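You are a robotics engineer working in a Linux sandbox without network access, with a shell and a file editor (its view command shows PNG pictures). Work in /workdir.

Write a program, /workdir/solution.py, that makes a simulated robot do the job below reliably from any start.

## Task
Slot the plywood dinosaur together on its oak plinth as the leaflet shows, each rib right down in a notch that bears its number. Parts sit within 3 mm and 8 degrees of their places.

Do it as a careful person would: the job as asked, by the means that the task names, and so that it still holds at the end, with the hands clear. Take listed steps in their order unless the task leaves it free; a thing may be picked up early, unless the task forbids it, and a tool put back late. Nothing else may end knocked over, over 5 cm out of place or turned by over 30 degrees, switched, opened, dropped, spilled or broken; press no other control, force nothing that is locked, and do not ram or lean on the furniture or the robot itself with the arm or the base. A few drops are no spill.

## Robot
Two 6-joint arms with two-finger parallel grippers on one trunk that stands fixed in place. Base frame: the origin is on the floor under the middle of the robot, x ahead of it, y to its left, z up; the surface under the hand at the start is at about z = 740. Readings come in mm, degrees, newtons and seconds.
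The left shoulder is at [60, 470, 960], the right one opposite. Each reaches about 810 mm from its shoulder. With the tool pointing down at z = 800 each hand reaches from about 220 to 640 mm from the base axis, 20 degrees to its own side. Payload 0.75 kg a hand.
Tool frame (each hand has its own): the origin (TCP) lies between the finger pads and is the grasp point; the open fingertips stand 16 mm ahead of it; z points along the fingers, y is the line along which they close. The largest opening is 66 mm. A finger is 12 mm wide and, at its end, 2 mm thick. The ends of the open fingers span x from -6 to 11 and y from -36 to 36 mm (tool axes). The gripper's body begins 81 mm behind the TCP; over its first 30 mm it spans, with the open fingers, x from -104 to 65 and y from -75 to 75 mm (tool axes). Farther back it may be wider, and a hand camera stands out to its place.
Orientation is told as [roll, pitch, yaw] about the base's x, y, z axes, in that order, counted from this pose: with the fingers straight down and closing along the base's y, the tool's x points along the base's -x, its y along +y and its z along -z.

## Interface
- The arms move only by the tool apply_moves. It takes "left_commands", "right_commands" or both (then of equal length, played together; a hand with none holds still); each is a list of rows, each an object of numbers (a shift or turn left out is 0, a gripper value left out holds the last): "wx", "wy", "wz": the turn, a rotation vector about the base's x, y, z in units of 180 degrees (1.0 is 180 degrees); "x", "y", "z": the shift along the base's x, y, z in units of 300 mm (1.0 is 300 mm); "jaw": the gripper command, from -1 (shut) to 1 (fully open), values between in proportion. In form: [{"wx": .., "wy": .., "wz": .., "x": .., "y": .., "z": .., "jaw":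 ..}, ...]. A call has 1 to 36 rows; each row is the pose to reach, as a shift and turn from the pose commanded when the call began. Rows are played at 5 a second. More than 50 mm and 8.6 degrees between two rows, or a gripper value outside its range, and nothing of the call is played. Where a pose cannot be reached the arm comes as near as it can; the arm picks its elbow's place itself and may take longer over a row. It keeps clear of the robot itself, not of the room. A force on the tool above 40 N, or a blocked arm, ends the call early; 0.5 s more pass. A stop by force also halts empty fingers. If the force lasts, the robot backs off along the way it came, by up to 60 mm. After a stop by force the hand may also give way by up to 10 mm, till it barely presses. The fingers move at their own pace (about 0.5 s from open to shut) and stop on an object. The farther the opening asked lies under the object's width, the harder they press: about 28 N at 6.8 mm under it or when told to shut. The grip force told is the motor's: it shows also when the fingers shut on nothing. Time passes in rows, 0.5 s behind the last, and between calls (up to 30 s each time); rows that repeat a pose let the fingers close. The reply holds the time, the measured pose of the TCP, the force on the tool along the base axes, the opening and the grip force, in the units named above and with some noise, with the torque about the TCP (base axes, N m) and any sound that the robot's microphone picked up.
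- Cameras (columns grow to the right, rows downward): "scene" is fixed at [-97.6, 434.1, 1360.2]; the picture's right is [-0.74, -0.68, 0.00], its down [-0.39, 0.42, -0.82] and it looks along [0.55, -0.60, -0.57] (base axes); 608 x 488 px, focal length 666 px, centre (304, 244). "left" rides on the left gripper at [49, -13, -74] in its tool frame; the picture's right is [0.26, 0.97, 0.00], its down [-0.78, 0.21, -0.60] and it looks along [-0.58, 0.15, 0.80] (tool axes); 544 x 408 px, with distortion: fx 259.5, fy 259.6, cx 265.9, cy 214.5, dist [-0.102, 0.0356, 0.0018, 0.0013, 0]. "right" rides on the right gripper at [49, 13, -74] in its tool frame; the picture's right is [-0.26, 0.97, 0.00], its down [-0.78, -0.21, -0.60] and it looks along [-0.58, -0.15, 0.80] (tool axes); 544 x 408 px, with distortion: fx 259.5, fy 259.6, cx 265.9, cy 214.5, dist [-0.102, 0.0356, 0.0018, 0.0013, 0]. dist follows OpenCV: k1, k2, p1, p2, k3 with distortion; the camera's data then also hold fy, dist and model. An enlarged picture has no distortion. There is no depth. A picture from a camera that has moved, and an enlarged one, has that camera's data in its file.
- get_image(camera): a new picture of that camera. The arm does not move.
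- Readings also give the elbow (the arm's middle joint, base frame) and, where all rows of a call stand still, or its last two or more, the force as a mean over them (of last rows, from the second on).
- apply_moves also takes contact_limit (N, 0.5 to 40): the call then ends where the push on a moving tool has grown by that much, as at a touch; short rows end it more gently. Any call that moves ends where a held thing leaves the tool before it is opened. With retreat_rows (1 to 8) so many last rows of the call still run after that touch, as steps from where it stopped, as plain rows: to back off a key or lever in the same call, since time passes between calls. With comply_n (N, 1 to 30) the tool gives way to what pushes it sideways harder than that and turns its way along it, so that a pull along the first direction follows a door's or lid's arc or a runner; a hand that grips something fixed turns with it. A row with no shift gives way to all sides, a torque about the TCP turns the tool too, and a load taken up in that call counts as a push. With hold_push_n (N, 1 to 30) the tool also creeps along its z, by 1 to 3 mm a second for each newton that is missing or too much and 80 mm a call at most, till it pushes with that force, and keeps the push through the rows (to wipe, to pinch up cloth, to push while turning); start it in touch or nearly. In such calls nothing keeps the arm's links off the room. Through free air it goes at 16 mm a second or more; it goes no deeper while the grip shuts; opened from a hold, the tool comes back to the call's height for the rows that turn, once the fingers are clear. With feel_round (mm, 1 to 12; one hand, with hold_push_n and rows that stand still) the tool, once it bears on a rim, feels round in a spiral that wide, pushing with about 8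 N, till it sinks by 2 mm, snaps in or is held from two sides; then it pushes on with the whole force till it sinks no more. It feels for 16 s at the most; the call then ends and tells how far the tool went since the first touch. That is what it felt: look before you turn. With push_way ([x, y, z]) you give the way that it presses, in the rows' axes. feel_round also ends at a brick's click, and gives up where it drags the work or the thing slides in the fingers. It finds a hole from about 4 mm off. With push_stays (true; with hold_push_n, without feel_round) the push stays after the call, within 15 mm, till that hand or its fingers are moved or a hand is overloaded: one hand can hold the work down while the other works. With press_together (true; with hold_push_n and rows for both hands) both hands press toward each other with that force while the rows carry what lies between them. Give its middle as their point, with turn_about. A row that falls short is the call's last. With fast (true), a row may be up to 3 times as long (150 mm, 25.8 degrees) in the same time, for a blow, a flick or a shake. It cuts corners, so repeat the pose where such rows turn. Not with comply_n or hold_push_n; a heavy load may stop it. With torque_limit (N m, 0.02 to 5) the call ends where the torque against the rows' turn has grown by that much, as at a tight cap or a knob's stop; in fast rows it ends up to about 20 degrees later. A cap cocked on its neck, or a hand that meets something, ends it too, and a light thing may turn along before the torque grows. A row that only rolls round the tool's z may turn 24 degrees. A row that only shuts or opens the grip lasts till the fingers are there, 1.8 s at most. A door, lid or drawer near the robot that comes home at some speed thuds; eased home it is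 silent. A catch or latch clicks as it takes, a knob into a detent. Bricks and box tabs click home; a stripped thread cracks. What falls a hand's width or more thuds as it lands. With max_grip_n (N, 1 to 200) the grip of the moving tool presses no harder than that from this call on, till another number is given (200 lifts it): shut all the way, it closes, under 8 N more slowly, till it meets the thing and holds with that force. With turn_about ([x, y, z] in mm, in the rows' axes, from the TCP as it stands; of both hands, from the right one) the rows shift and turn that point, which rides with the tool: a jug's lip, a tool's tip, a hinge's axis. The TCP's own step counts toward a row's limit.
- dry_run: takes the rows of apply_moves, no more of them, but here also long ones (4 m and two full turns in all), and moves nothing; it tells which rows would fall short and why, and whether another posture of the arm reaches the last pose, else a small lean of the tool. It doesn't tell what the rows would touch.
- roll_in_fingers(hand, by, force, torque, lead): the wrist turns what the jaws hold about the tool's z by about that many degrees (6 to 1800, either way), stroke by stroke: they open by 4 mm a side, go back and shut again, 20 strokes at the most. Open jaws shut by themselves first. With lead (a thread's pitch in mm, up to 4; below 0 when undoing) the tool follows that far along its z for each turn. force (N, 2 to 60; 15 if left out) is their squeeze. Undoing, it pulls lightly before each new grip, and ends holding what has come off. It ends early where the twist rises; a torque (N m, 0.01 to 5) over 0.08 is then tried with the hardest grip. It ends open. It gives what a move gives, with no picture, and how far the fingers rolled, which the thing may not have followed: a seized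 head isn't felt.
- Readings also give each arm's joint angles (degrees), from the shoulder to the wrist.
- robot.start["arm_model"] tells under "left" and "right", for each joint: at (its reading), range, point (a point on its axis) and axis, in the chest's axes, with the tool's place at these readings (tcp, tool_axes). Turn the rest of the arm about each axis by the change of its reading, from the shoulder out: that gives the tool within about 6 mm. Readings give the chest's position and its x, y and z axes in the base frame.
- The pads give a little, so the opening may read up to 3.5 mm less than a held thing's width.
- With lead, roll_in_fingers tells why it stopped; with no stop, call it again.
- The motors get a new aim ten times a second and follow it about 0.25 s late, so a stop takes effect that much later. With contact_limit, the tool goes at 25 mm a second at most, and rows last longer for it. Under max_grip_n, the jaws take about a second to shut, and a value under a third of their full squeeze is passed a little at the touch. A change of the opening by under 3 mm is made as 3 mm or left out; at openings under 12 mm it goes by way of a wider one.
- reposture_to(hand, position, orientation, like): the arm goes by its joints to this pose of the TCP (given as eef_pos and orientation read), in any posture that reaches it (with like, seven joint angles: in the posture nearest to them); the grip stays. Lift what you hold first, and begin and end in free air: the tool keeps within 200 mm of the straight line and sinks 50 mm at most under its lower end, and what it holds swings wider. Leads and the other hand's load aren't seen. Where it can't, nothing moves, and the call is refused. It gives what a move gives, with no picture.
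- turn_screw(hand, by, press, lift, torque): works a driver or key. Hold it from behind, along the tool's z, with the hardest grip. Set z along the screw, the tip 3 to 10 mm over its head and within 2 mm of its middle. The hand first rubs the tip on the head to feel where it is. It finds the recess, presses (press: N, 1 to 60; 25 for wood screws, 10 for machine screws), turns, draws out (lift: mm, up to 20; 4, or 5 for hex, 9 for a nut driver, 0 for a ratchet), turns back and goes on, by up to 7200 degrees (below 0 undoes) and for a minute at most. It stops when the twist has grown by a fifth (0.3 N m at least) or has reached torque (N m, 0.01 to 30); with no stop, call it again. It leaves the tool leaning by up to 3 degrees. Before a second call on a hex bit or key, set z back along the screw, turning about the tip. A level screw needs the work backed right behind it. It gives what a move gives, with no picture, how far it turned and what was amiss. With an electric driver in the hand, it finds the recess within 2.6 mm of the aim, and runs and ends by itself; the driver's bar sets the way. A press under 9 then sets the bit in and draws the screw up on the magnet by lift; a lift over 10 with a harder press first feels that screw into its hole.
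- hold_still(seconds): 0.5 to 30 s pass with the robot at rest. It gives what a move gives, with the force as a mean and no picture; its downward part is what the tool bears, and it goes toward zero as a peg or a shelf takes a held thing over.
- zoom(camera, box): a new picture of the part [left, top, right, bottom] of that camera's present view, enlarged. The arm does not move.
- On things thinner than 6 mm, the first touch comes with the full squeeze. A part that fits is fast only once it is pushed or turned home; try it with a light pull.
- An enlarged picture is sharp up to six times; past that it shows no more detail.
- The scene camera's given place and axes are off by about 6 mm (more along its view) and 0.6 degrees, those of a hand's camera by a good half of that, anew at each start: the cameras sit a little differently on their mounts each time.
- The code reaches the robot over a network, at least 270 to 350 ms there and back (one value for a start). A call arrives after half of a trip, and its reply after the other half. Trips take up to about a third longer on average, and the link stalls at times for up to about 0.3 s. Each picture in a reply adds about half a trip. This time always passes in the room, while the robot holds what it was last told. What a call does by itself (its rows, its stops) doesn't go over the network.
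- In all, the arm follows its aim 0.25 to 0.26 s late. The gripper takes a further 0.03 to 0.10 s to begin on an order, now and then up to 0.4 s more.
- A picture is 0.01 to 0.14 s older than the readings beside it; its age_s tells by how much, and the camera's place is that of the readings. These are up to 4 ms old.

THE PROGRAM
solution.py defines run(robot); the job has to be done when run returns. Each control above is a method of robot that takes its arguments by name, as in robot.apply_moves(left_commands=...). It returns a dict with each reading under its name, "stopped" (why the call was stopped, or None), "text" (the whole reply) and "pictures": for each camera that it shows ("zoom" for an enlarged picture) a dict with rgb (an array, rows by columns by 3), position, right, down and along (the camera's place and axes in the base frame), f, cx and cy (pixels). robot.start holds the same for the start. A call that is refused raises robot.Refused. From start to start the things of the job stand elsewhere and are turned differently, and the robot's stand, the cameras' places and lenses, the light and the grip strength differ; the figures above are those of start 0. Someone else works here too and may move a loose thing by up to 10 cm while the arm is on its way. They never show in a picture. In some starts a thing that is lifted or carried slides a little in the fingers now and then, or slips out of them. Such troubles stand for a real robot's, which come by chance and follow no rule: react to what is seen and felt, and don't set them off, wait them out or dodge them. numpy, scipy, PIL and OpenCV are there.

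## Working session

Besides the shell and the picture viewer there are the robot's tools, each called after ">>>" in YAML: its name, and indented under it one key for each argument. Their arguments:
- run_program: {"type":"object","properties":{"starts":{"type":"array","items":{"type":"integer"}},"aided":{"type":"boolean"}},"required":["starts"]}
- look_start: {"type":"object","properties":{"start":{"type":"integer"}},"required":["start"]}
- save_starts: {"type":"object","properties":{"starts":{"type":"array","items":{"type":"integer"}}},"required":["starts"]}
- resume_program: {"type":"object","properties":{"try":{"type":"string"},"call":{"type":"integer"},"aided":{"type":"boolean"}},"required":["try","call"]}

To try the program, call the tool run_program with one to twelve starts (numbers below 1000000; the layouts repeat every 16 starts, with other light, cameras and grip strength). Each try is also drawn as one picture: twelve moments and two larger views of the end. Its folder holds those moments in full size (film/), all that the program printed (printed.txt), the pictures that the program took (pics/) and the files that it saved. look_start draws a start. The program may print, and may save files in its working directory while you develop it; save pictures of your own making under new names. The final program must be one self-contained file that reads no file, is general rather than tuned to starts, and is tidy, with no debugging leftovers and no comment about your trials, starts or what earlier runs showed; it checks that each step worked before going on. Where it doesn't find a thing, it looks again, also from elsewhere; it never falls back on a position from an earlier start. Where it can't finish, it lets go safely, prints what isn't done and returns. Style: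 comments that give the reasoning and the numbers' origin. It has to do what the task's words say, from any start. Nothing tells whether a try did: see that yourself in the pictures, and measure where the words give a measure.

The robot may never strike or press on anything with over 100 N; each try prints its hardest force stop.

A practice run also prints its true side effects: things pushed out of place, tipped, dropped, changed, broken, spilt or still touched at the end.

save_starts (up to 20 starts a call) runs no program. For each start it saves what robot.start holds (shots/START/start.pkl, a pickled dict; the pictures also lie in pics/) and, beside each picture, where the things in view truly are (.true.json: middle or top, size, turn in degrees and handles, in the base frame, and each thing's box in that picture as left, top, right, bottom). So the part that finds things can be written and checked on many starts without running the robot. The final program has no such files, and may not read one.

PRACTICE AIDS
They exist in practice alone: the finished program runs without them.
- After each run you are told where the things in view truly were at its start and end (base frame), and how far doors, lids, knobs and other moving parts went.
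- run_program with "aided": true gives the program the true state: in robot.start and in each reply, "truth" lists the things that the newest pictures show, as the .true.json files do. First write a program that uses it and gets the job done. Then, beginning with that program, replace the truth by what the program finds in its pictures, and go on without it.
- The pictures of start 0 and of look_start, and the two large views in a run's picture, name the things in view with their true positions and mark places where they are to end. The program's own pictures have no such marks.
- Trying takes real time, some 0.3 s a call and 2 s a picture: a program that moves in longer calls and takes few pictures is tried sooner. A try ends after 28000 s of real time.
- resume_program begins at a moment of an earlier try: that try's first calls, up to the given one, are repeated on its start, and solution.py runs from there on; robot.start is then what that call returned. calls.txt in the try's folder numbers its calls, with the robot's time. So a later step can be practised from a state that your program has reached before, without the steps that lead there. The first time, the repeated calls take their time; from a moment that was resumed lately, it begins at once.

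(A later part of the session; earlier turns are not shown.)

```bash
cd /workdir; cat src/50_bench.py
```

```text
# ---------------------------------------------------------------- finding the things and calibrating the arms

TABLE = 740.0        # about; the survey measures it
CLOSE = 950.0        # the hand's height for close views: 70 mm over the tallest part in a rack
SEEN = .55           # share of its edges that a thing must show to count as found


class Bench:
    """The two arms and what stands on the table. The arms' readings are off by up to some degrees,
    but in a way that fixed errors of joints, base and tool explain to 0.3 mm. The survey finds those
    errors from views of the things that are screwed down, and with them where everything is."""

    def __init__(self, robot):
        self.robot = robot
        self.left, self.right = self.arms = Arm(robot, "left"), Arm(robot, "right")
        self.left.partner, self.right.partner = self.right, self.left
        self.table = TABLE
        self.things, self.fixtures, self.shots, self.sightings = [], [], [], []
        self.racks, self.stand, self.parts = {}, None, []
        self.screens = []   # stand in for the parts in the racks till those are told apart
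        self.backbone = Body(BACKBONE, name="backbone")

    def view(self, arm, points=None):
        """A picture from a hand's camera, enlarged round the points if any are given."""
        box = [0, 0, *arm.lens["rgb"].shape[1::-1]] if points is None else arm.box_around(points)
        picture = self.robot.zoom(camera=arm.side, box=[float(edge) for edge in box])["pictures"]["zoom"]
        arm.note(camera_pose(picture) @ inverse(arm.told_mount))
        return View(picture, arm.camera, self.left.bodies + self.right.bodies)

    def on(self, root):
        return [body for body in self.things if body.rides_on(root)]

    def loaded(self, arm, pose):
        """The gripper, and what it holds, as they would be at a pose."""
        hand = Body(None, arm.eased(pose))
        return gripper_bodies(hand, arm.gap) + ([Body(arm.held.solid, arm.held.local, hand)] if arm.held else [])

    def raised(self, arm, poses, swept=()):
        """The poses, raised where needed till gripper and load pass 15 mm over all that is near them
        or near the swept poses."""
        loads = [corners_of(self.loaded(arm, pose)) for pose in [*poses, *swept]]
        hang = max(load[0, 2] - load[:, 2].min() for load in loads) + TIP
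        plan = np.vstack([load[load[:, 2] < load[:, 2].min() + 100, :2] for load in loads])
        tops = [self.table]
        for body in self.things:
            corners = corners_of([body])
            near = ((plan > corners[:, :2].min(0) - 40) & (plan < corners[:, :2].max(0) + 40)).all(1)
            if body is not arm.held and near.any():
                tops.append(corners[:, 2].max())
        return [shift(z=max(max(tops) + 15 + hang - pose[2, 3], 0)) @ pose for pose in poses]

    def crowded(self, arm, pose, others, room):
        """Whether, at a pose, the hand comes nearer than room to the other hand, or a link within
        25 mm of the other arm. Others are the bodies of that arm, the two links last."""
        hand, links = self.loaded(arm, pose), arm.limb_at(pose, arm.gap)[-2:]
        return (clearance(others[:-2], hand) < room
                or min(clearance(others[-2:], hand), clearance(others, links)) < 25)

    def route(self, arm, goal, detour):
        """Up, across and down; the way across is shifted to the arm's own side by the detour."""
        start, angles = arm.pose, arm.angles_for(goal)
        if angles is None:
            raise Trouble(f"the {arm.side} arm cannot reach {goal[:3, 3].round()}")
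        # Halfway, the hand is turned as it is halfway in the joints, so it never winds past their limits.
        half = arm.true_pose((arm.angles + angles) / 2)
        half[:3, 3] = (start[:3, 3] + goal[:3, 3]) / 2
        across = [shift(y=detour * arm.way) @ pose for pose in (start, half, goal)]
        corners = [start, *across, goal] if detour else across
        return self.raised(arm, corners, passing(corners)) + [goal]

    def travel(self, arm, goal, gap=None, room=40):
        """Goes to a pose. If the other arm crowds the way, that goes aside first or, if it is busy, is skirted."""
        other = arm.partner
        bodies = [other.held] * bool(other.held) + other.limb_at(other.pose, other.gap)

        def free(way):
            return room is None or not any(self.crowded(arm, pose, bodies, room) for pose in passing([arm.pose, *way]))

        way = self.route(arm, goal, 0)
        if other.held:
            ways = (self.route(arm, goal, detour) for detour in (0, 80, 160))
            way = next((way for way in ways if free(way)), way)
        elif not free(way):
            self.stand_by(other, room=None)
        arm.move(*way, gap=gap)

    def stand_by(self, arm, gap=None, room=40, height=1000):
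        """Takes a hand to its own side, clear of the model and of the other hand."""
        self.travel(arm, shift(330, 300 * arm.way, height) @ pointing(-60 * arm.way, 30), gap, room)

    def look_at(self, arm, point, height, yaw, lean):
        """Takes the camera to face a point. Where the arm is too short, the hand leans more
        and turns so that the wrist comes nearer to the shoulder."""
        bearing = arm.bearing(point)
        for share in np.linspace(0, 1, 9):
            pose = arm.looking_at(np.array(point), height, yaw + share * (bearing - yaw), lean + share * (45 - lean))
            if arm.reaches(pose):
                self.travel(arm, pose)
                return True
        return False

    def find_mount(self, arm):
        """Fits the camera's place on the gripper to the outline of the open fingertips.
        One background may mislead, so all the arm's views count."""
        shots, tips = [view for who, view, _ in self.shots if who is arm], arm.bodies[:2]
        views = [copy.copy(view) for view in shots]
        for view in views:
            view.camera, view.grippers = arm.camera, arm.bodies
        fit(views, [], tips, {arm.camera: leeway(3, .3)}, search=True)
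        if support(views, [], tips)[0] < SEEN - .1:
            raise Trouble(f"the {arm.side} camera does not show its fingertips")
        arm.mount = arm.camera.local
        for view in shots:
            view.camera.local = arm.mount

    def find(self, arm, bodies, materials, headings, looks, slack, ways=(np.eye(4),)):
        """Looks from one place after another till it finds the bodies, which ride on the first of them.
        Each likely place is tried in all the ways."""
        root, start = bodies[0], bodies[0].local
        others = [body for body in self.things if body not in bodies]
        scene = others + bodies + self.screens
        for look in looks:
            if not self.look_at(arm, *look):
                continue
            view, tried = self.view(arm), []
            for pose, way in itertools.product(likely_places(view, bodies, materials, headings, look[0]), ways):
                root.local = pose @ way
                fit([view], scene, bodies, {root: slack}, search=True)
                tried.append((certainty([view], scene, bodies), root.local))
            merit, pose = max(tried, key=lambda entry: entry[0], default=(0, None))
            root.local = pose if merit > .45 else start
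            if merit > .45:
                self.things = others + bodies
                return view
        raise Trouble(f"the {root.name} is not to be found")

    def look_round(self, spot, height, points=None):
        """Views of a spot from all the sides that the arm nearest to it can get to."""
        arm = min(self.arms, key=lambda arm: np.linalg.norm(spot - arm.pivots[0]))
        return [self.view(arm, points) for aslant, lean in ((-70, 25), (0, 45), (0, -5), (70, 25))
                if self.look_at(arm, spot, height, arm.bearing(spot) + aslant, lean)]

    def find_part(self, part):
        """Finds a part that has fallen: first under the place where it was last, then round every fixture."""
        self.things = [body for body in self.things if body is not part]
        scene, last = self.things + [part], part.local
        slack = leeway(3, 3, shift(*part.solid.corners.mean(0)))
        roots = [body for body in self.things if body.parent is None]
        for body in [part, *sorted(roots, key=lambda root: apart(root.pose, last)[0])]:
            spot = np.r_[corners_of([body]).mean(0)[:2], self.table]
            views, tried = self.look_round(spot, 1030), []
            if REC: save((views, self.things, part, spot), "fits/%03d_lost.pkl" % SPY.n)  #DEV
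            for part.local in likely_poses(views, self.things, part.solid, spot) if views else ():
                fit(views, scene, [part], {part: slack}, search=True)
                tried.append((certainty(views, scene, [part]), part.local))
            merit, part.local = max(tried, key=lambda entry: entry[0], default=(0, last))
            if merit > .3:
                corners = corners_of([part])
                views = self.look_round(corners.mean(0), 1000, corners)
                fit(views, scene, [part], {part: slack}, search=True)
                print("  lies", show_pose(part.pose), corners_of([part]).mean(0).round(1))  #DEV
                if certainty(views, scene, [part]) > SEEN - .1:
                    self.things = scene
                    return
        part.local = last
        raise Lost(part, f"the {part.name} is not to be found")

    def sight(self, arm, view, angles, root, slack=None):
        """Notes where a fixture lies as seen from the camera. With a slack, it is searched for."""
        before, bodies, scene = root.local, self.on(root), self.things + self.screens
        spread = leeway(10, 3, inverse(root.pose) @ view.camera.parent.pose) if slack is None else slack
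        gained = fit([view], scene, bodies, {root: spread}, search=slack is not None)
        if certainty([view], scene, bodies) > .4:
            seen = inverse(view.camera.pose) @ root.pose
            # The readings' own scatter, 0.2 mm and 0.05 degrees at the camera, comes on top of the fit's.
            scatter = leeway(.2, .05, inverse(seen))
            doubt = spread @ np.linalg.inv(gained + 1e-3 * np.eye(6)) @ spread.T + scatter @ scatter.T
            self.sightings.append((arm, angles, root, inverse(seen), np.linalg.inv(np.linalg.cholesky(doubt))))
        root.local = before

    def adjust(self):
        """Solves for the arms' errors, the table's height and the fixtures' places from all sightings."""
        # Told: the hand is off by some mm and 2 to 6 degrees. The wrist's joints account for most of it.
        likely = np.r_[np.radians([1, 1, 1, 4, 3, 3]), [4] * 3, np.radians([.5] * 3), [4] * 3, np.radians([1] * 3)]

        def misfit(values):
            for arm, errors in zip(self.arms, values[:36].reshape(2, 18)):
                arm.errors = errors * likely
            for (root, height), (x, y, angle) in zip(self.fixtures, values[37:].reshape(-1, 3)):
                root.local = shift(x, y, TABLE + values[36] + height) @ turn(z=angle)
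            # A fixture without a sighting just stays where it is.
            return np.concatenate([values[:36], values[36:37] / 3, (values - start)[37:] / 100] + [
                weight @ untwist(back @ inverse(arm.true_pose(angles) @ arm.mount) @ root.pose)
                for arm, angles, root, back, weight in self.sightings])

        start = np.concatenate([arm.errors / likely for arm in self.arms] + [[0]]
                               + [[*root.pose[:2, 3], heading(root.pose)] for root, _ in self.fixtures])
        values = start
        for loss in ("soft_l1", "cauchy"):   # the second round all but ignores a sighting that does not agree
            values = least_squares(misfit, values, loss=loss, f_scale=3, ftol=1e-4).x
        misfit(values)
        self.table = TABLE + values[36]
        for arm in self.arms:
            arm.rebuild()
        for arm, view, angles in self.shots:
            view.camera.parent.local = arm.true_pose(angles)

    def shoot(self, arm, root, view=None):
        """Adds a view of a fixture from where the arm stands to the calibration."""
        view = view or self.view(arm)
        self.shots.append((arm, view, arm.angles))
        self.sight(arm, view, arm.angles, root, leeway(7, 2.5, inverse(root.pose) @ arm.pose))

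    def survey_fixture(self, arm, bodies, looks, height, ways):
        view = self.find(arm, bodies, (STAINED, FACE, CUT), range(-90, 90, 5), looks, leeway(12, 4), ways)
        self.fixtures.append((bodies[0], height))
        self.shoot(arm, bodies[0], view)
        self.adjust()
        return bodies[0]

    def circle(self, arm, root, stations):
        """Views of a fixture with the wrist turned and bent in different ways."""
        for yaw, lean in stations:
            if self.look_at(arm, root.pose[:3, 3], CLOSE, yaw, lean):
                self.shoot(arm, root)
        self.adjust()

    def survey(self):
        left, right = self.left, self.right
        for arm in self.arms:
            arm.grip(66)
            arm.find_play()
            spots = [(450, 100), (380, 250), (520, -20)] if arm is left else [(450, -540), (380, -380), (520, -650)]
            looks = [((x, y, TABLE), 1060, yaw, 0) for yaw in (-90, -50) for x, y in spots]
            rack = Body(RACK, shift(z=TABLE + 18), name=f"{arm.side} rack")
            self.screens += [Body(SHAPES["rib 4"], slot, rack) for slot in SLOTS]
            # A rack that is matched one slot off still shows most of its edges, so those places compete.
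            self.racks[arm] = self.survey_fixture(arm, [rack], looks, 18, [shift(x) for x in (0, -30, 30)])
        self.circle(left, self.racks[left], [(-20, 5), (-110, 15), (-90, 45), (-70, 0)])
        self.stand_by(left)
        self.circle(right, self.racks[right], [(-90, 30), (10, -15), (60, 20), (90, -10)])

        stand = Body(STAND, shift(z=TABLE + 6), name="backbone's stand")
        self.backbone.parent = stand
        uprights = [Body(UPRIGHT, shift(x) @ turn(z=90), stand) for x in (-LEG_PITCH, LEG_PITCH)]
        middle = (self.racks[left].pose[:3, 3] + self.racks[right].pose[:3, 3]) / 2
        looks = [(middle + (x, y, 0), 1060, 0, 5) for x in (80, -50) for y in (0, -120, 120)]
        self.stand = self.survey_fixture(right, [stand, self.backbone, *uprights], looks, 6, [np.eye(4), FLIP])
        self.circle(right, stand, [(-25, 10), (25, 35), (70, 15)])
        self.circle(right, self.racks[left], [(90, 35)])
        self.stand_by(right)
        self.circle(left, stand, [(-65, 40)])

        for arm in self.arms:
            self.find_mount(arm)
        self.adjust()
        self.parts, self.screens = self.name_parts(), []
        # With the parts known and the views in place, every view tells more, and of every fixture.
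        self.sightings = []
        for (arm, view, angles), (root, _) in itertools.product(self.shots, self.fixtures):
            if support([view], self.things, self.on(root))[1] > 150:
                self.sight(arm, view, angles, root)
        self.adjust()

    def name_parts(self):
        """Tells the parts in the racks by their outlines; the kit has two of each."""
        kinds = [*SHAPES] * 2
        parts = [Body(None, slot, rack) for rack in self.racks.values() for slot in SLOTS]
        views = {rack: [view for who, view, _ in self.shots if who is arm][:5] for arm, rack in self.racks.items()}
        # The first round knows nothing of what hides what; the second takes that from the first.
        for _ in range(2):
            shares = np.zeros((len(parts), len(SHAPES)))
            for row, part in zip(shares, parts):
                others = [part.parent] + [other for other in parts
                                          if other.solid and other.parent is part.parent and other is not part]
                for column, shape in enumerate(SHAPES.values()):
                    trial = Body(shape, part.local, part.parent)
                    row[column] = support(views[part.parent], others + [trial], [trial])[0]
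            for part, column in zip(parts, linear_sum_assignment(-np.tile(shares, 2))[1]):
                part.name, part.solid = kinds[column], SHAPES[kinds[column]]
        self.things += parts
        return parts
```

```bash
cd /workdir; sed -n 1,330p src/60_job.py
```

```text
# ---------------------------------------------------------------- grips and seats

SPARE = 7.0          # the fingers open by this beyond a part: slim enough between ribs 22 mm apart
AJAR = PLY + SPARE
STANDOFF = 45.0      # the fingers come in, and draw back, by this much along their own length
HANDOVER = 5.0       # the cost of a handover; a degree of skew in a grip costs 1


def grips_at(x, z, leans):
    """Poses of the tool in a part's frame, from both sides, with the fingers' ends at x, z."""
    return [side @ shift(x, 0, z) @ pointing(0, lean) @ inverse(PAD) for lean in leans for side in (np.eye(4), FLIP)]


def seating_grips(name):
    """Grips from above that keep the fingers off the joint, best first. More lean gives more reach."""
    if name == "backbone":
        return grips_at(0, 50, (0, 20, 40))
    if name == "leg frame":
        return grips_at(0, 77, (0, 15, 30, 45))
    if name == "spike":
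        return grips_at(-15.5, 38, (20, 35, 5, 50))
    return grips_at(0, SHAPES[name].box[1, 1] - 17, (20, 35, 5, 45))


def passing_grips(name):
    """Grips from the side that leave the top free for the other hand."""
    if name == "backbone":
        return grips_at(-55, 45, (60,))
    if name == "leg frame":
        # Only 7 mm in from the edge: the far slot may ask for skew, and a deep grip would twist the leg tight.
        return grips_at(-29, 76, (60, 70))
    if name == "spike":
        return grips_at(-15, 36, (60, 70))
    size = int(name[-1])
    return grips_at(-5.8 - 2.75 * size, 16 + 5 * size, (50, 60, 70))


@functools.cache
def loose_grips(solid):
    """Grips, with their widths, for a part that lies anyhow: on the faces, all round the outline, and
    across any two edges within 15 degrees of parallel. All are within 70 mm of the line of balance."""
    normal, sides, grips = np.array([0., 1, 0]), [], []
    ring = solid.corners[:len(solid.outline)] * (1, 0, 1)
    for ends in np.stack([ring, np.roll(ring, -1, 0)], 1):
        length = np.linalg.norm(ends[1] - ends[0])
        inward = np.cross(normal, ends[1] - ends[0]) / length
        if length > 7 and abs(ends[:, 0].mean()) < 70:
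            sides.append((ends, inward * -np.sign(solid.outside(ends.mean(0, keepdims=True) + inward))))

    def add(spot, closing, way, width, tilts):
        for sign, tilt in itertools.product((1, -1), tilts):
            pad = frame(spot, [np.cross(sign * closing, way), sign * closing, way]) @ turn(y=tilt)
            grip = pad @ shift(z=-abs(tilt) / 12) @ inverse(PAD)   # tilted, a corner of the fingertip goes ahead
            if clearance([Body(solid)], gripper_at(grip, width + SPARE)) > 2:
                grips.append((grip, width))

    for ends, inward in sides:
        if solid.outside(ends.mean(0, keepdims=True) + 10 * inward) < -2:
            add(ends.mean(0) + 10 * inward, normal, inward, PLY, (0, 35, -35))
    for (ends, inward), (others, backward) in itertools.combinations(sides, 2):
        if inward @ backward < -np.cos(np.radians(15)):
            closing = (inward - backward) / np.linalg.norm(inward - backward)
            along = np.cross(closing, normal)
            pairs = [pair[np.argsort(pair @ along)] for pair in (ends, others)]
            first, last = max(pair[0] @ along for pair in pairs), min(pair[1] @ along for pair in pairs)
            near, far = (np.interp((first + last) / 2, pair @ along, pair @ closing) for pair in pairs)
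            if last - first > 4 and 10 < far - near < 52:
                # The fingertips go past the part or, if it lies on something, stop 2 mm short of that.
                for way, depth in itertools.product((normal, -normal), (6, 1)):
                    add((along * (first + last) + closing * (near + far)) / 2 + depth * way,
                        closing, way, far - near, (0, 25, -25))
    return grips


def between(holding, coming, width=PLY):
    """How far a gripper that comes in to one grip stays from the gripper that has the other."""
    holder = gripper_at(holding, max(20, width + SPARE))
    return min(clearance(gripper_at(coming @ shift(z=-back), 20), holder) for back in (0, STANDOFF / 2, STANDOFF))


@functools.cache
def grip_table(name):
    """All grips on a kind of part, and the cost of a handover from each to each."""
    grips = seating_grips(name) + passing_grips(name)
    return grips, np.where([[between(one, other) > 9 for other in grips] for one in grips], HANDOVER, np.inf)


class Seat(Body):
    """Where a part belongs. The mouths are the points of the part that enter first. They can touch
    nothing while the part is higher than clear, and are lined up to within so many mm."""

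    def __init__(self, name, local, parent, mouths, clear, within):
        super().__init__(None, local, parent, name)
        self.mouths, self.clear, self.within = np.array(mouths, float), clear, within
        self.part, self.tries = None, 0


def seats_on(plinth, backbone):
    """The leaflet's steps 2 to 6. The ribs go in from the ends toward the middle, so that
    the fingers never have a taller rib beside them."""
    seats = [Seat("leg frame", shift(x, 0, -SUNK) @ turn(z=90), plinth, [(-29, 0, 0), (29, 0, 0)], SUNK + 3, .5)
             for x in (-LEG_PITCH, LEG_PITCH)]
    # The floors of the legs' notches are 88 mm over their feet, the roofs of the backbone's at 34 mm.
    seats.append(Seat("backbone", shift(z=88 - 34 - SUNK), plinth, [(-LEG_PITCH, 0, 24), (LEG_PITCH, 0, 24)], 26, .8))
    for notch in (*range(7), *range(13, 6, -1), 14, 15):
        size = min(notch + 1, 14 - notch)
        name, roof = (f"rib {size}", 18 + 6 * size) if notch < 14 else ("spike", 22)
        seats.append(Seat(name, shift(NOTCHES[notch], 0, FLOORS[notch] - roof) @ turn(z=90), backbone,
                          [(0, 0, roof - 10)], 26 if notch < 14 else 35, .8))
    return seats


# ---------------------------------------------------------------- the job

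class Moved(Trouble):
    """The plinth is not where it was."""


class Tipped(Trouble):
    """The backbone has risen out of one leg frame and stuck."""


class Job(Bench):
    """Picks the parts, passes them from hand to hand where needed, and slots them in."""

    def __init__(self, robot):
        super().__init__(robot)
        self.plinth = Body(PLINTH, name="plinth")
        self.seats = seats_on(self.plinth, self.backbone)
        self.tried = collections.Counter()

    def prepare(self):
        self.survey()
        self.plinth.local = shift(z=self.table + 22) @ turn(z=heading(self.stand.pose))
        self.find_plinth()

    def find_plinth(self):
        """Finds the plinth with all that stands on it. Its x axis runs toward the tail."""
        plinth, arm = self.plinth, self.right
        bodies = [plinth] + [body for body in self.on(plinth) if body is not plinth]
        # The backbone is too long to be swung round in front of the leaflet.
        yaw = heading(arm.pose @ inverse(DOWN)) if arm.held is self.backbone else 0
        looks = [(self.stand.pose[:3, 3] + (x, y, 0), 1060, yaw, 0) for x in (-130, -220) for y in (0, -120, 120)]
        headings = heading(plinth.pose) + np.arange(-90, 90, 5)
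        self.find(arm, bodies, (OAK,), headings, looks, leeway((12, 12, 1), (.3, .3, 4)))
        plinth.local = shift(*plinth.pose[:2, 3], self.table + 22) @ turn(z=heading(plinth.pose))

    # Choosing arms and grips.

    def room_for(self, arm, poses, part, gap=AJAR, others=None):
        """How far gripper and forearm would stay from the table and from other things than the part."""
        others = [body for body in (self.things if others is None else others) if body is not part]
        limbs = [arm.limb_at(pose, gap) for pose in poses]
        return min(min(clearance(lumps, others), corners_of(lumps)[:, 2].min() - self.table) for lumps in limbs)

    def way_round(self, arm, part, grip, seat):
        """Which way round the arm can seat a part held in this grip, or None. It has to reach the seat
        with the camera on the robot's side, and the fingers have to fit in beside what is there."""
        for flip in [np.eye(4)] if part is self.backbone else [np.eye(4), FLIP]:
            pose = seat.pose @ flip @ grip
            if ((part is self.backbone or pose[0, 0] < 0) and arm.works_at(pose)
                    and arm.reaches(shift(z=seat.clear + 12) @ pose)
                    and self.room_for(arm, [pose, shift(z=15) @ pose], part) > 0):
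                return flip
        return None

    def costs(self, part, seat):
        """For each arm and grip, the cost of getting the part from there into the seat. A grip costs 2
        for each rank; the left arm 1 more, since the plinth lies on the right arm's side. One that
        would not do if it came out 2 degrees off is the last resort."""
        grips, handovers = grip_table(part.name)
        direct = {arm: np.full(len(grips), np.inf) for arm in self.arms}
        for arm, (rank, grip) in itertools.product(self.arms, enumerate(seating_grips(part.name))):
            if self.way_round(arm, part, grip, seat) is not None:
                tight = any(self.way_round(arm, part, grip @ turn(y=tilt), seat) is None for tilt in (-2, 2))
                direct[arm][rank] = rank // 2 * 2 + (arm is self.left) + 3 * HANDOVER * tight
        costs = direct
        for _ in range(3):
            costs = {arm: np.minimum(direct[arm], (handovers + costs[arm.partner]).min(1)) for arm in self.arms}
        return costs

    def pick_cost(self, arm, part, grip, width=PLY):
        """The skew that the arm needs to reach a part, and more for a tight or low approach. The fingers
        pinch with their very ends, so they take up to 10 degrees of skew."""
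        pose = part.pose @ grip
        poses = [pose @ shift(z=-STANDOFF)] + [shift(z=height) @ pose for height in (0, 12, 25, 40)]
        if not all(arm.works_at(pose, ease=10) for pose in poses[:2]):
            return np.inf
        room = self.room_for(arm, poses, part, width + SPARE)
        spared = self.on(self.plinth) if part.parent in self.racks.values() else []
        if room < .5 or (spared and self.room_for(arm, poses, part, others=spared) < 10):
            return np.inf
        return sum(apart(arm.eased(pose), pose)[1] for pose in poses[:2]) + max(3 - room, 0) + pose[2, 2]

    def can_seat(self, arm, seat):
        part, grip = arm.held, inverse(arm.held.local)
        return (any(np.all(np.less(apart(grip @ PAD, good @ PAD), (7, 12))) for good in seating_grips(part.name))
                and self.way_round(arm, part, grip, seat) is not None)

    # Taking parts.

    def take(self, arm, part, grip, slack, width=PLY):
        """From the standoff: looks at the part, goes in along the fingers and grips it."""
        view, before = self.view(arm, corners_of([part])), part.local
        fit([view], self.things, [part], {part: slack}, search=True)
        if support([view], self.things, [part])[0] < SEEN - .1:
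            part.local = before
            raise Trouble(f"the {part.name} is not where it was")
        goal, way = arm.eased(part.pose @ grip), (part.pose @ grip)[:3, 2]
        # The fingers are lined up where they would still clear the part by 5 mm if they were shut.
        back = next((back for back in range(10, 36, 2)
                     if clearance([Body(part.solid)], gripper_at(grip @ shift(z=-back), 0)[:2]) > 5), 36)
        arm.settle(shift(*-back * way) @ goal, 15 * way, (0, 0, TIP), 1.3)
        # The first step ends 8 mm past the edge, so a finger that meets it pushes with 12 N at most.
        for left in (max(back - 13, 0), 0):
            spot = place(goal, (0, 0, TIP)) - left * way
            arm.step(spot - arm.tip)
            print(" take miss", back, ((arm.tip - spot) @ goal[:3, :3]).round(1), end="" if left else "\n")  #DEV
            if np.linalg.norm(spot - arm.tip) > 5.5:
                raise Trouble(f"the fingers do not get round the {part.name}")
        arm.grip(0, force=4)   # gently, since the part cannot give way yet
        if abs(arm.gap - width) > 1.5 + width / 12:
            raise Trouble(f"the fingers closed to {arm.gap} mm on the {part.name}")
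        arm.grip(0)

    def back_off(self, arm):
        """Opens the fingers and draws them back along their length."""
        arm.grip(max(arm.gap + (SPARE + 1) * arm.shut, AJAR))
        arm.move(arm.pose @ shift(z=-STANDOFF), pace=12, touching=True)

    def hold(self, arm, part, grip):
        """Books the part as held. The pads set it square and in the middle between them."""
        part.hang_on(arm.hand)
        off = inverse(part.local @ grip @ PAD) @ PAD
        axis = np.cross(off[:3, 1], (0, 1, 0))
        square = shift(off[0, 3], 0, off[2, 3]) @ twist([0, 0, 0, *axis]) @ shift(*-off[:3, 3]) @ off
        part.local, arm.held = PAD @ inverse(grip @ PAD @ square), part

    def choose(self, part, seat):
        """The arm, grip and width that start the cheapest way of a part to its seat. Each failed try adds 3."""
        costs, known = self.costs(part, seat), grip_table(part.name)[0]
        grips = [(grip, PLY) for grip in known] + (loose_grips(part.solid) if part.parent is None else [])
        options = [(np.inf, None, None)]
        for arm, (rank, (grip, width)) in itertools.product(self.arms, enumerate(grips)):
            cost = costs[arm][rank] if rank < len(known) else HANDOVER
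            if cost < np.inf:
                cost += self.pick_cost(arm, part, grip, width) + 3 * self.tried[part, arm, rank]
            if cost < np.inf and rank >= len(known):
                cost += min((onward for onward, other in zip(costs[arm.partner], known)
                             if between(grip, other, width) > 9), default=np.inf)
            options.append((cost, arm, rank))
        cost, arm, rank = min(options, key=lambda option: option[0])
        print(" choose", cost, rank, sum(o[0] < np.inf for o in options), "of", len(options))  #DEV
        if cost == np.inf:
            raise Trouble(f"there is no way to take the {part.name} to its seat")
        self.tried[part, arm, rank] += 1
        return arm, *grips[rank]

    def draw_out(self, arm, rise):
        """Lifts the fingertips by so many mm, pulling with 20 N at most; tells whether they got there.
        A part that is pulled askew jams like a drawer, so each step steers back over the start."""
        start, aimed = arm.tip, 6
        arm.move(shift(z=aimed) @ arm.pose, touching=True)
        for _ in range(20):
            x, y, z = arm.tip - start
            print(" ", np.round([x, y, z], 1), end="\n" if z > rise else "")  #DEV
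            if z > rise:
                return True
            up = 5 * (aimed < z + (3 if np.hypot(x, y) > 1.2 else 9))
            aimed += up
            arm.step((-.7 * x, -.7 * y, up))
        return False

    def pick(self, part, seat):
        arm, grip, width = self.choose(part, seat)
        print(" pick", arm.side, round(width, 1), part.pose[:3, 3].round(), show_pose(grip @ PAD))  #DEV
        self.travel(arm, part.pose @ grip @ shift(z=-STANDOFF), width + SPARE)
        slack = leeway((2.5, 1.2, .8), (1.5, .5, .5)) if part.parent else leeway(1.5, 1, grip @ PAD)
        # Across the edges, the fingertips go on till they just touch what the part lies on.
        self.take(arm, part, grip @ shift(z=2 * (width > PLY)), slack, width)
        along, stood = part.pose[:3, 0], (part.parent, part.local)
        self.hold(arm, part, grip)
        if not self.draw_out(arm, SUNK + 4):
            arm.held, (part.parent, part.local) = None, stood
            arm.grip(width + SPARE)
            raise Trouble(f"the {part.name} sticks where it stands")
        # The model's head or tail may hang over the rack; then the part leaves sideways.
        rises = {aside: [Body(part.solid, shift(*along * aside + (0, 0, z)) @ part.pose) for z in range(0, 100, 10)]
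                 for aside in (0, 25, -25)}
        aside = max(rises, key=lambda aside: min(clearance(rises[aside], self.on(self.plinth)), 10))
        if aside:
            arm.move(shift(*along * aside) @ arm.pose, pace=10, touching=True)
        if stood[0] is None:
            self.inspect(arm)

    def meeting(self, giver, grip):
        """The giver's pose for a handover beside the left rack, with 5 mm between the grippers; or None.
        The least turn of the giver's hand comes first."""
        part, taker = giver.held, giver.partner
        if between(inverse(part.local), grip, giver.gap) < 5:
            return None
        middle = shift(*-part.solid.corners.mean(0))
        x, y = self.racks[self.left].pose[:2, 3] + (-70, -120)
        others = [body for body in self.things if body is not part]

        def stances(pitches, rolls):
            turns = [turn(z=yaw) @ turn(y=pitch) @ turn(x=roll) @ middle
                     for yaw in range(0, 360, 30) for pitch in pitches for roll in rolls]
            turns.sort(key=lambda stance: apart(stance @ inverse(part.local), giver.pose)[1])
            return itertools.product((950, 1000, 1050), turns)

        # The part stays about upright, unless it was picked up anyhow.
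        for height, stance in [*stances((0, -25, 25), (0,)), *stances(range(0, 360, 45), (0, -45, 45))]:
            mine, other = (shift(x, y, height) @ stance @ hand for hand in (inverse(part.local), grip))
            if (all(arm.reaches(pose @ shift(z=-back)) for arm, pose in ((giver, mine), (taker, other))
                    for back in (0, 100))
                    and min(self.room_for(giver, [mine], part), self.room_for(taker, [other], part)) > 25
                    and clearance([Body(part.solid, mine @ part.local)], others) > 20
                    and not any(self.crowded(giver, mine, taker.limb_at(other @ shift(z=-back), 20), -np.inf)
                                for back in (0, 100))):
                return mine
        return None

    def choose_meeting(self, giver, seat):
        """The giver's pose, and the cheapest grip in which the other hand can take the part on."""
        part, taker = giver.held, giver.partner
        costs, grips = self.costs(part, seat)[taker], grip_table(part.name)[0]
        costs = costs + [3 * self.tried[part, taker, rank] for rank in range(len(grips))]
        for rank in np.argsort(costs, kind="stable"):
            pose = self.meeting(giver, grips[rank]) if costs[rank] < np.inf else None
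```

```bash
cd /workdir; sed -n 331,640p src/60_job.py
```

```text
            if pose is not None:
                self.tried[part, taker, rank] += 1
                return pose, grips[rank]
        raise Trouble(f"there is no way to pass the {part.name} on")

    def hand_over(self, giver, seat):
        part, taker = giver.held, giver.partner
        pose, grip = self.choose_meeting(giver, seat)
        print(" hand over", [g is grip for g in grip_table(part.name)[0]].index(True))  #DEV
        self.travel(giver, pose)
        standoff = part.pose @ grip @ shift(z=-STANDOFF)
        self.travel(taker, standoff @ shift(z=-50), 20, room=10)
        taker.move(standoff, pace=25)
        self.take(taker, part, grip, leeway((2.5, 2, 2.5), (1, 3, 1), inverse(part.local) @ PAD))
        giver.held = None
        self.hold(taker, part, grip)
        giver.grip(max(20, giver.gap + SPARE + 1))
        giver.move(giver.pose @ shift(z=-30), giver.pose @ shift(z=-100), pace=20, touching=True)

    # Measuring.

    def facing(self, holder, pose):
        """Where the other hand's camera faces the part that the holder would have at a pose,
        as near and as squarely as it can; or None."""
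        arm, part = holder.partner, Body(holder.held.solid, pose @ holder.held.local)
        middle = corners_of([part]).mean(0)
        normal = part.pose[:3, 1] * np.sign(part.pose[:3, 1] @ (middle - arm.pivots[0]))
        yaw = np.degrees(np.arctan2(normal[1], normal[0]))
        stations = itertools.product((60, 75, 90, 110, 130), (0, 20, -20, 40, -40, 60, -60))
        for height, aslant in sorted(stations, key=lambda station: station[0] + abs(station[1])):
            station = arm.looking_at(middle, middle[2] + height, yaw + aslant, 60)
            if (arm.reaches(station) and self.room_for(arm, [station], holder.held, 66) > 30
                    and not self.crowded(holder, pose, arm.limb_at(station, 66), 45)):
                return station
        return None

    def showing(self, arm):
        """A pose for the holder, as near to its own as the other hand can face, and that hand's pose."""
        way = np.subtract((400, 0), arm.pose[:2, 3])
        for yaw, share in itertools.product((0, 45, -45, 90, -90), np.linspace(0, 1, 7)):
            shown = stepped(arm.pose, np.r_[way * share, 0, 0, 0, np.radians(yaw)])
            shown, = self.raised(arm, [shown])
            station = self.facing(arm, shown) if arm.reaches(shown, ease=3) else None
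            if station is not None:
                return shown, station
        raise Trouble(f"the {arm.partner.side} camera cannot face the {arm.held.name}")

    def inspect(self, arm):
        """Measures how the part lies in the fingers: edge-on in the hand's own view, face-on in the other's.
        A part that is held across its edges faces the hand's own camera, and may sit askew."""
        part, other, across = arm.held, arm.partner, arm.gap > PLY + 2
        shown, station = self.showing(arm)
        if apart(shown, arm.pose)[0] > 1:
            self.travel(arm, shown)
        self.travel(other, station, 66, room=10)
        points = np.vstack([corners_of([part]), place(arm.pose, [(0, 0, -5)])])
        own, view = self.view(arm, points), self.view(other, points)
        pad, facing, askew = inverse(part.local) @ PAD, [own if across else view], 4 if across else .3
        # The part can slide and turn between the pads. If it is not near where it was, the search widens.
        before, seen_from = part.local, other.hand.local
        for mm, degrees, needed in ((3, 3, .8), (8, 8, .8), (12, 20, .7), (3, 3, SEEN)):
            fit(facing, self.things, [part], {part: leeway((mm, .5, mm), (askew, degrees, askew), pad)}, search=True)
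            fit([view, own], self.things, [part, *arm.bodies[:2]],
                {part: leeway((2, .3, 2), (askew + .4, 2, askew + .4), pad), other.hand: leeway(1, .15)})
            if support(facing, self.things, [part])[0] > needed:
                return
            part.local, other.hand.local = before, seen_from
        raise Trouble(f"the {part.name} does not lie in the fingers as it should")

    def check_model(self, view):
        """Fits the plinth, and the slack of the joints on it, to a view. If that fails, it is
        tried with the backbone free to have tipped."""
        free = {self.plinth: leeway((2, 2, 1), (.2, .2, .6))}
        free.update({seat.part: leeway((.6, .3, .2), (.6, .2, .3)) for seat in self.seats[:3] if seat.part})
        bodies, before, spine = self.on(self.plinth), {body: body.local for body in free}, self.seats[2]
        for search in (False, True):
            if search and spine.part:
                free[spine.part] = leeway((1.5, .3, 4), (.6, 3, .3))
            fit([view], self.things, bodies, free, search)
            print("  weakest %.2f" % weakest_support(view, self.things, bodies, self.plinth))  #DEV
            if weakest_support(view, self.things, bodies, self.plinth) > SEEN - .05:
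                break
            for body, local in before.items():
                body.local = local
        else:
            raise Moved("the plinth is not where it was")
        if spine.part and (place(spine.part.pose, spine.mouths) - place(spine.pose, spine.mouths))[:, 2].max() > 2.5:
            raise Tipped("the backbone has tipped")

    def views_of(self, seats):
        """Two views of the parts in some seats, aslant from the head's and from the tail's side."""
        arm, corners = self.right, corners_of([seat.part for seat in seats])
        middle = (corners.min(0) + corners.max(0)) / 2
        views = [self.view(arm, corners) for yaw in (-35, 35) if self.look_at(arm, middle, 980, yaw, 30)]
        if not views:
            raise Trouble("the camera cannot get a view of the model")
        self.check_model(views[-1])
        return views

    def check_seat(self, seat, views, last_look=False):
        """Measures how a part sits. One that is off by more than the task allows loses its seat."""
        part, mouth = seat.part, shift(*seat.mouths.mean(0))
        before = part.local
        for slack, search in ((leeway(1, 1.5, mouth), False), (leeway((2, 2, 5), 4, mouth), True)):
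            part.local = before
            fit(views, self.things, [part], {part: slack}, search)
            if support(views, self.things, [part])[0] > SEEN - .1:
                break
        else:
            part.local = before
            if not last_look:
                raise Trouble(f"the {part.name} does not show in its seat")
            seat.part = None
            raise Lost(part, f"the {part.name} is not in its seat")
        middle = shift(z=part.solid.box[1, 1] / 2)
        mm, degrees = min((apart(seat.pose @ flip @ middle, part.pose @ middle) for flip in (np.eye(4), FLIP)),
                          key=lambda off: off[1])
        print("  sits %.1f mm %.1f deg" % (mm, degrees))  #DEV
        if mm > 3 or degrees > 8:
            seat.part = None
            raise Trouble(f"the {part.name} sits {mm:.0f} mm and {degrees:.0f} degrees off its place")

    # Slotting parts in.

    def lower(self, arm, seat, target):
        """Lines the part up over a target and lowers it in short steps. Returns how high it stuck."""
        part, grip = arm.held, inverse(arm.held.local)

        def miss():
            return (place(part.pose, seat.mouths) - place(target, seat.mouths)).mean(0)

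        arm.move(shift(z=seat.clear + 14) @ target @ grip, pace=10)
        mouth = place(part.local, seat.mouths.mean(0))
        arm.settle(shift(z=seat.clear) @ target @ grip, (0, 0, -12), mouth, seat.within)
        # The arm is soft, about 1.5 N a mm: it falls behind where the part meets something.
        # The last 2.5 mm get less of a push, since the backbone's ends would tip under it.
        x, y, height = miss()
        aimed = height
        while .7 < height < aimed + (5 if height > 2.5 else 2):
            down = np.clip(height, 1.5, 4)
            aimed -= down
            arm.step((-.7 * x, -.7 * y, -down))
            x, y, height = miss()
            print(" ", (place(inverse(target) @ part.pose, seat.mouths) - seat.mouths).mean(0).round(1), end="")  #DEV
        print(" debt %.1f" % (height - aimed), np.degrees(untwist(inverse(target) @ part.pose)[3:]).round(1))  #DEV
        return height

    def overview(self, arm, seat, flip):
        """The pose from which the hand's camera looks down on a seat, with its load clear of the model."""
        part, spot = arm.held, place(seat.pose, seat.mouths.mean(0))
        yaw = heading(seat.pose @ flip @ inverse(part.local) @ inverse(DOWN))
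        height = corners_of(self.on(self.plinth))[:, 2].max() + part.solid.box[1, 1] + 25
        return arm.looking_at(spot, max(height, 930), yaw, 0)

    def insert(self, arm, seat):
        part = arm.held
        flip = self.way_round(arm, part, inverse(part.local), seat)
        self.travel(arm, self.overview(arm, seat, flip))
        self.check_model(self.view(arm))
        self.inspect(arm)
        if not self.can_seat(arm, seat):
            raise Trouble(f"the {part.name} has slid too far in the fingers")
        self.travel(arm, shift(z=seat.clear + 25) @ seat.pose @ flip @ inverse(part.local))
        around = place(seat.pose, [(x, y, seat.mouths[0, 2]) for x, y in oblong(50, 50)])
        own = self.view(arm, np.vstack([corners_of([part]), around]))
        fit([own], self.things, [part], {part: leeway((.5, .3, .5), .4, inverse(part.local) @ PAD)})
        self.check_model(own)
        # A joint takes a part that is up to 0.9 mm off; the search beside it widens from try to try.
        seat.tries += 1
        for aside in np.multiply((0, 1, -1), min(.35 + .35 * seat.tries, 1.4)):
            stuck = self.lower(arm, seat, seat.pose @ flip @ shift(y=aside))
            if stuck < 3:
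                break
            arm.move(shift(z=seat.clear + 8 - stuck) @ arm.pose, pace=6, touching=True)
        else:
            raise Trouble(f"the {part.name} sticks {stuck:.0f} mm over its seat")
        arm.held, seat.part = None, part
        part.parent, part.local = seat.parent, seat.local @ flip
        self.back_off(arm)
        view = self.view(arm, np.vstack([corners_of([part]), around]))
        self.check_model(view)
        self.check_seat(seat, [view])

    def holder(self):
        return next((arm for arm in self.arms if arm.held), None)

    def part_for(self, seat):
        """The nearest part of the seat's kind that has no seat yet; one that has fallen comes first."""
        seated = [other.part for other in self.seats]
        parts = [part for part in [*self.parts, self.backbone] if part.name == seat.name and part not in seated]
        return min(parts, key=lambda part: (part.parent is not None, apart(part.pose, seat.pose)[0]))

    def fill(self, seat):
        """Gets a part into the seat, or makes sure of the one in it, going on from wherever the last attempt ended."""
        if seat.part:
            return self.check_seat(seat, self.views_of([seat]), last_look=True)
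        if not self.holder():
            self.pick(self.part_for(seat), seat)
        for _ in range(4):
            if self.can_seat(self.holder(), seat):
                return self.insert(self.holder(), seat)
            self.hand_over(self.holder(), seat)
        raise Trouble(f"no grip on the {seat.name} suits its seat")

    # Putting things right.

    def press_home(self):
        """Grips a part that sits between the legs and pushes the tipped backbone back down with it."""
        arm, spine = self.right, self.seats[2]
        if arm.held:
            self.hand_over(arm, next(seat for seat in self.seats if not seat.part))
        self.stand_by(self.left)
        parts = [seat.part for seat in self.seats[2:] if seat.part and abs(seat.local[0, 3]) < LEG_PITCH / 1.5]
        cost, part, grip = min(((self.pick_cost(arm, part, grip), part, grip)
                                for part in parts for grip in seating_grips(part.name)), key=lambda option: option[0])
        if cost == np.inf:
            raise Trouble("there is no way to press the backbone home")
        self.travel(arm, part.pose @ grip @ shift(z=-STANDOFF), AJAR)
        self.take(arm, part, grip, leeway(1, .5, grip @ PAD))
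        # 6 mm beyond the seat make a push of about 9 N.
        spot = place(inverse(spine.part.pose), arm.tip)
        arm.step(place(spine.pose, spot) - arm.tip - (0, 0, 6))
        spine.part.local = spine.local
        self.back_off(arm)

    def recover(self, trouble):
        """Gets the hands into free air after a step has failed, and looks for what is amiss."""
        for arm in self.arms:
            if not arm.held and self.room_for(arm, [arm.pose], None, arm.gap) < 20:
                self.back_off(arm)
        if isinstance(trouble, Moved):
            self.find_plinth()
        elif isinstance(trouble, Tipped):
            self.press_home()
        elif self.holder():
            self.inspect(self.holder())
        else:
            for arm in self.arms:
                self.stand_by(arm, gap=66)
            # A part that lies loose may have been pushed meanwhile, so it is looked for every time.
            for part in [*self.parts, self.backbone]:
                if part.parent is None:
                    self.find_part(part)

    def insist(self, step, *arguments):
        """Does a step; while it fails, recovers and tries it anew."""
        trouble = None
        for _ in range(8):
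            try:
                if trouble:
                    self.recover(trouble)
                return step(*arguments)
            except Trouble as new:
                trouble = new
                print(f"Setback: {trouble}.")
                print("   !! trouble at", SPY.n)  #DEV
        raise trouble

    def review(self):
        """Measures the finished model, half by half, and goes back to any part that does not sit well."""
        for seats in (self.seats[:10], self.seats[10:]):
            views = self.insist(self.views_of, seats)
            for seat in seats:
                try:
                    self.check_seat(seat, views)
                except Trouble as trouble:
                    print(f"Setback: {trouble}.")
                    self.insist(self.fill, seat)

    def put_down(self, arm):
        """Lowers the part onto the table between the racks, where there is most room, and lets go."""
        part = arm.held
        others = [body for body in self.things if body is not part]
        spots = np.linspace(*(place(rack.pose, (-90, 0, 0)) for rack in self.racks.values()), 14)
        poses = [shift(*spot) @ pointing(yaw) for spot in spots for yaw in range(0, 360, 45)]
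        poses = [shift(z=self.table - corners_of(self.loaded(arm, pose))[:, 2].min()) @ pose for pose in poses]
        poses = [pose for pose in poses if arm.works_at(pose)]
        if not poses:
            raise Trouble(f"there is no place to put the {part.name} down")
        pose = max(poses, key=lambda pose: clearance(self.loaded(arm, pose), others))
        self.travel(arm, shift(z=20) @ pose)
        arm.move(pose, pace=6, touching=True)
        part.hang_on(None)
        arm.held = None
        self.back_off(arm)

    def leave(self):
        """Ends with empty hands, well clear of everything."""
        for arm in self.arms:
            if arm.held:
                self.put_down(arm)
        for arm in self.arms:
            self.stand_by(arm, height=1060)


def run(robot):
    job = Job(robot)
    try:
        job.prepare()
        for seat in job.seats:
            job.insist(job.fill, seat)
        job.review()
        print("The dinosaur is complete.")
    except (Trouble, robot.Refused) as trouble:
        print(f"The dinosaur is not complete: {trouble}.")
        print("Not in place:", ", ".join(seat.name for seat in job.seats if not seat.part) or "see above")
    try:
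        job.leave()
    except (Trouble, robot.Refused) as trouble:
        print(f"The hands may not be clear: {trouble}.")
```

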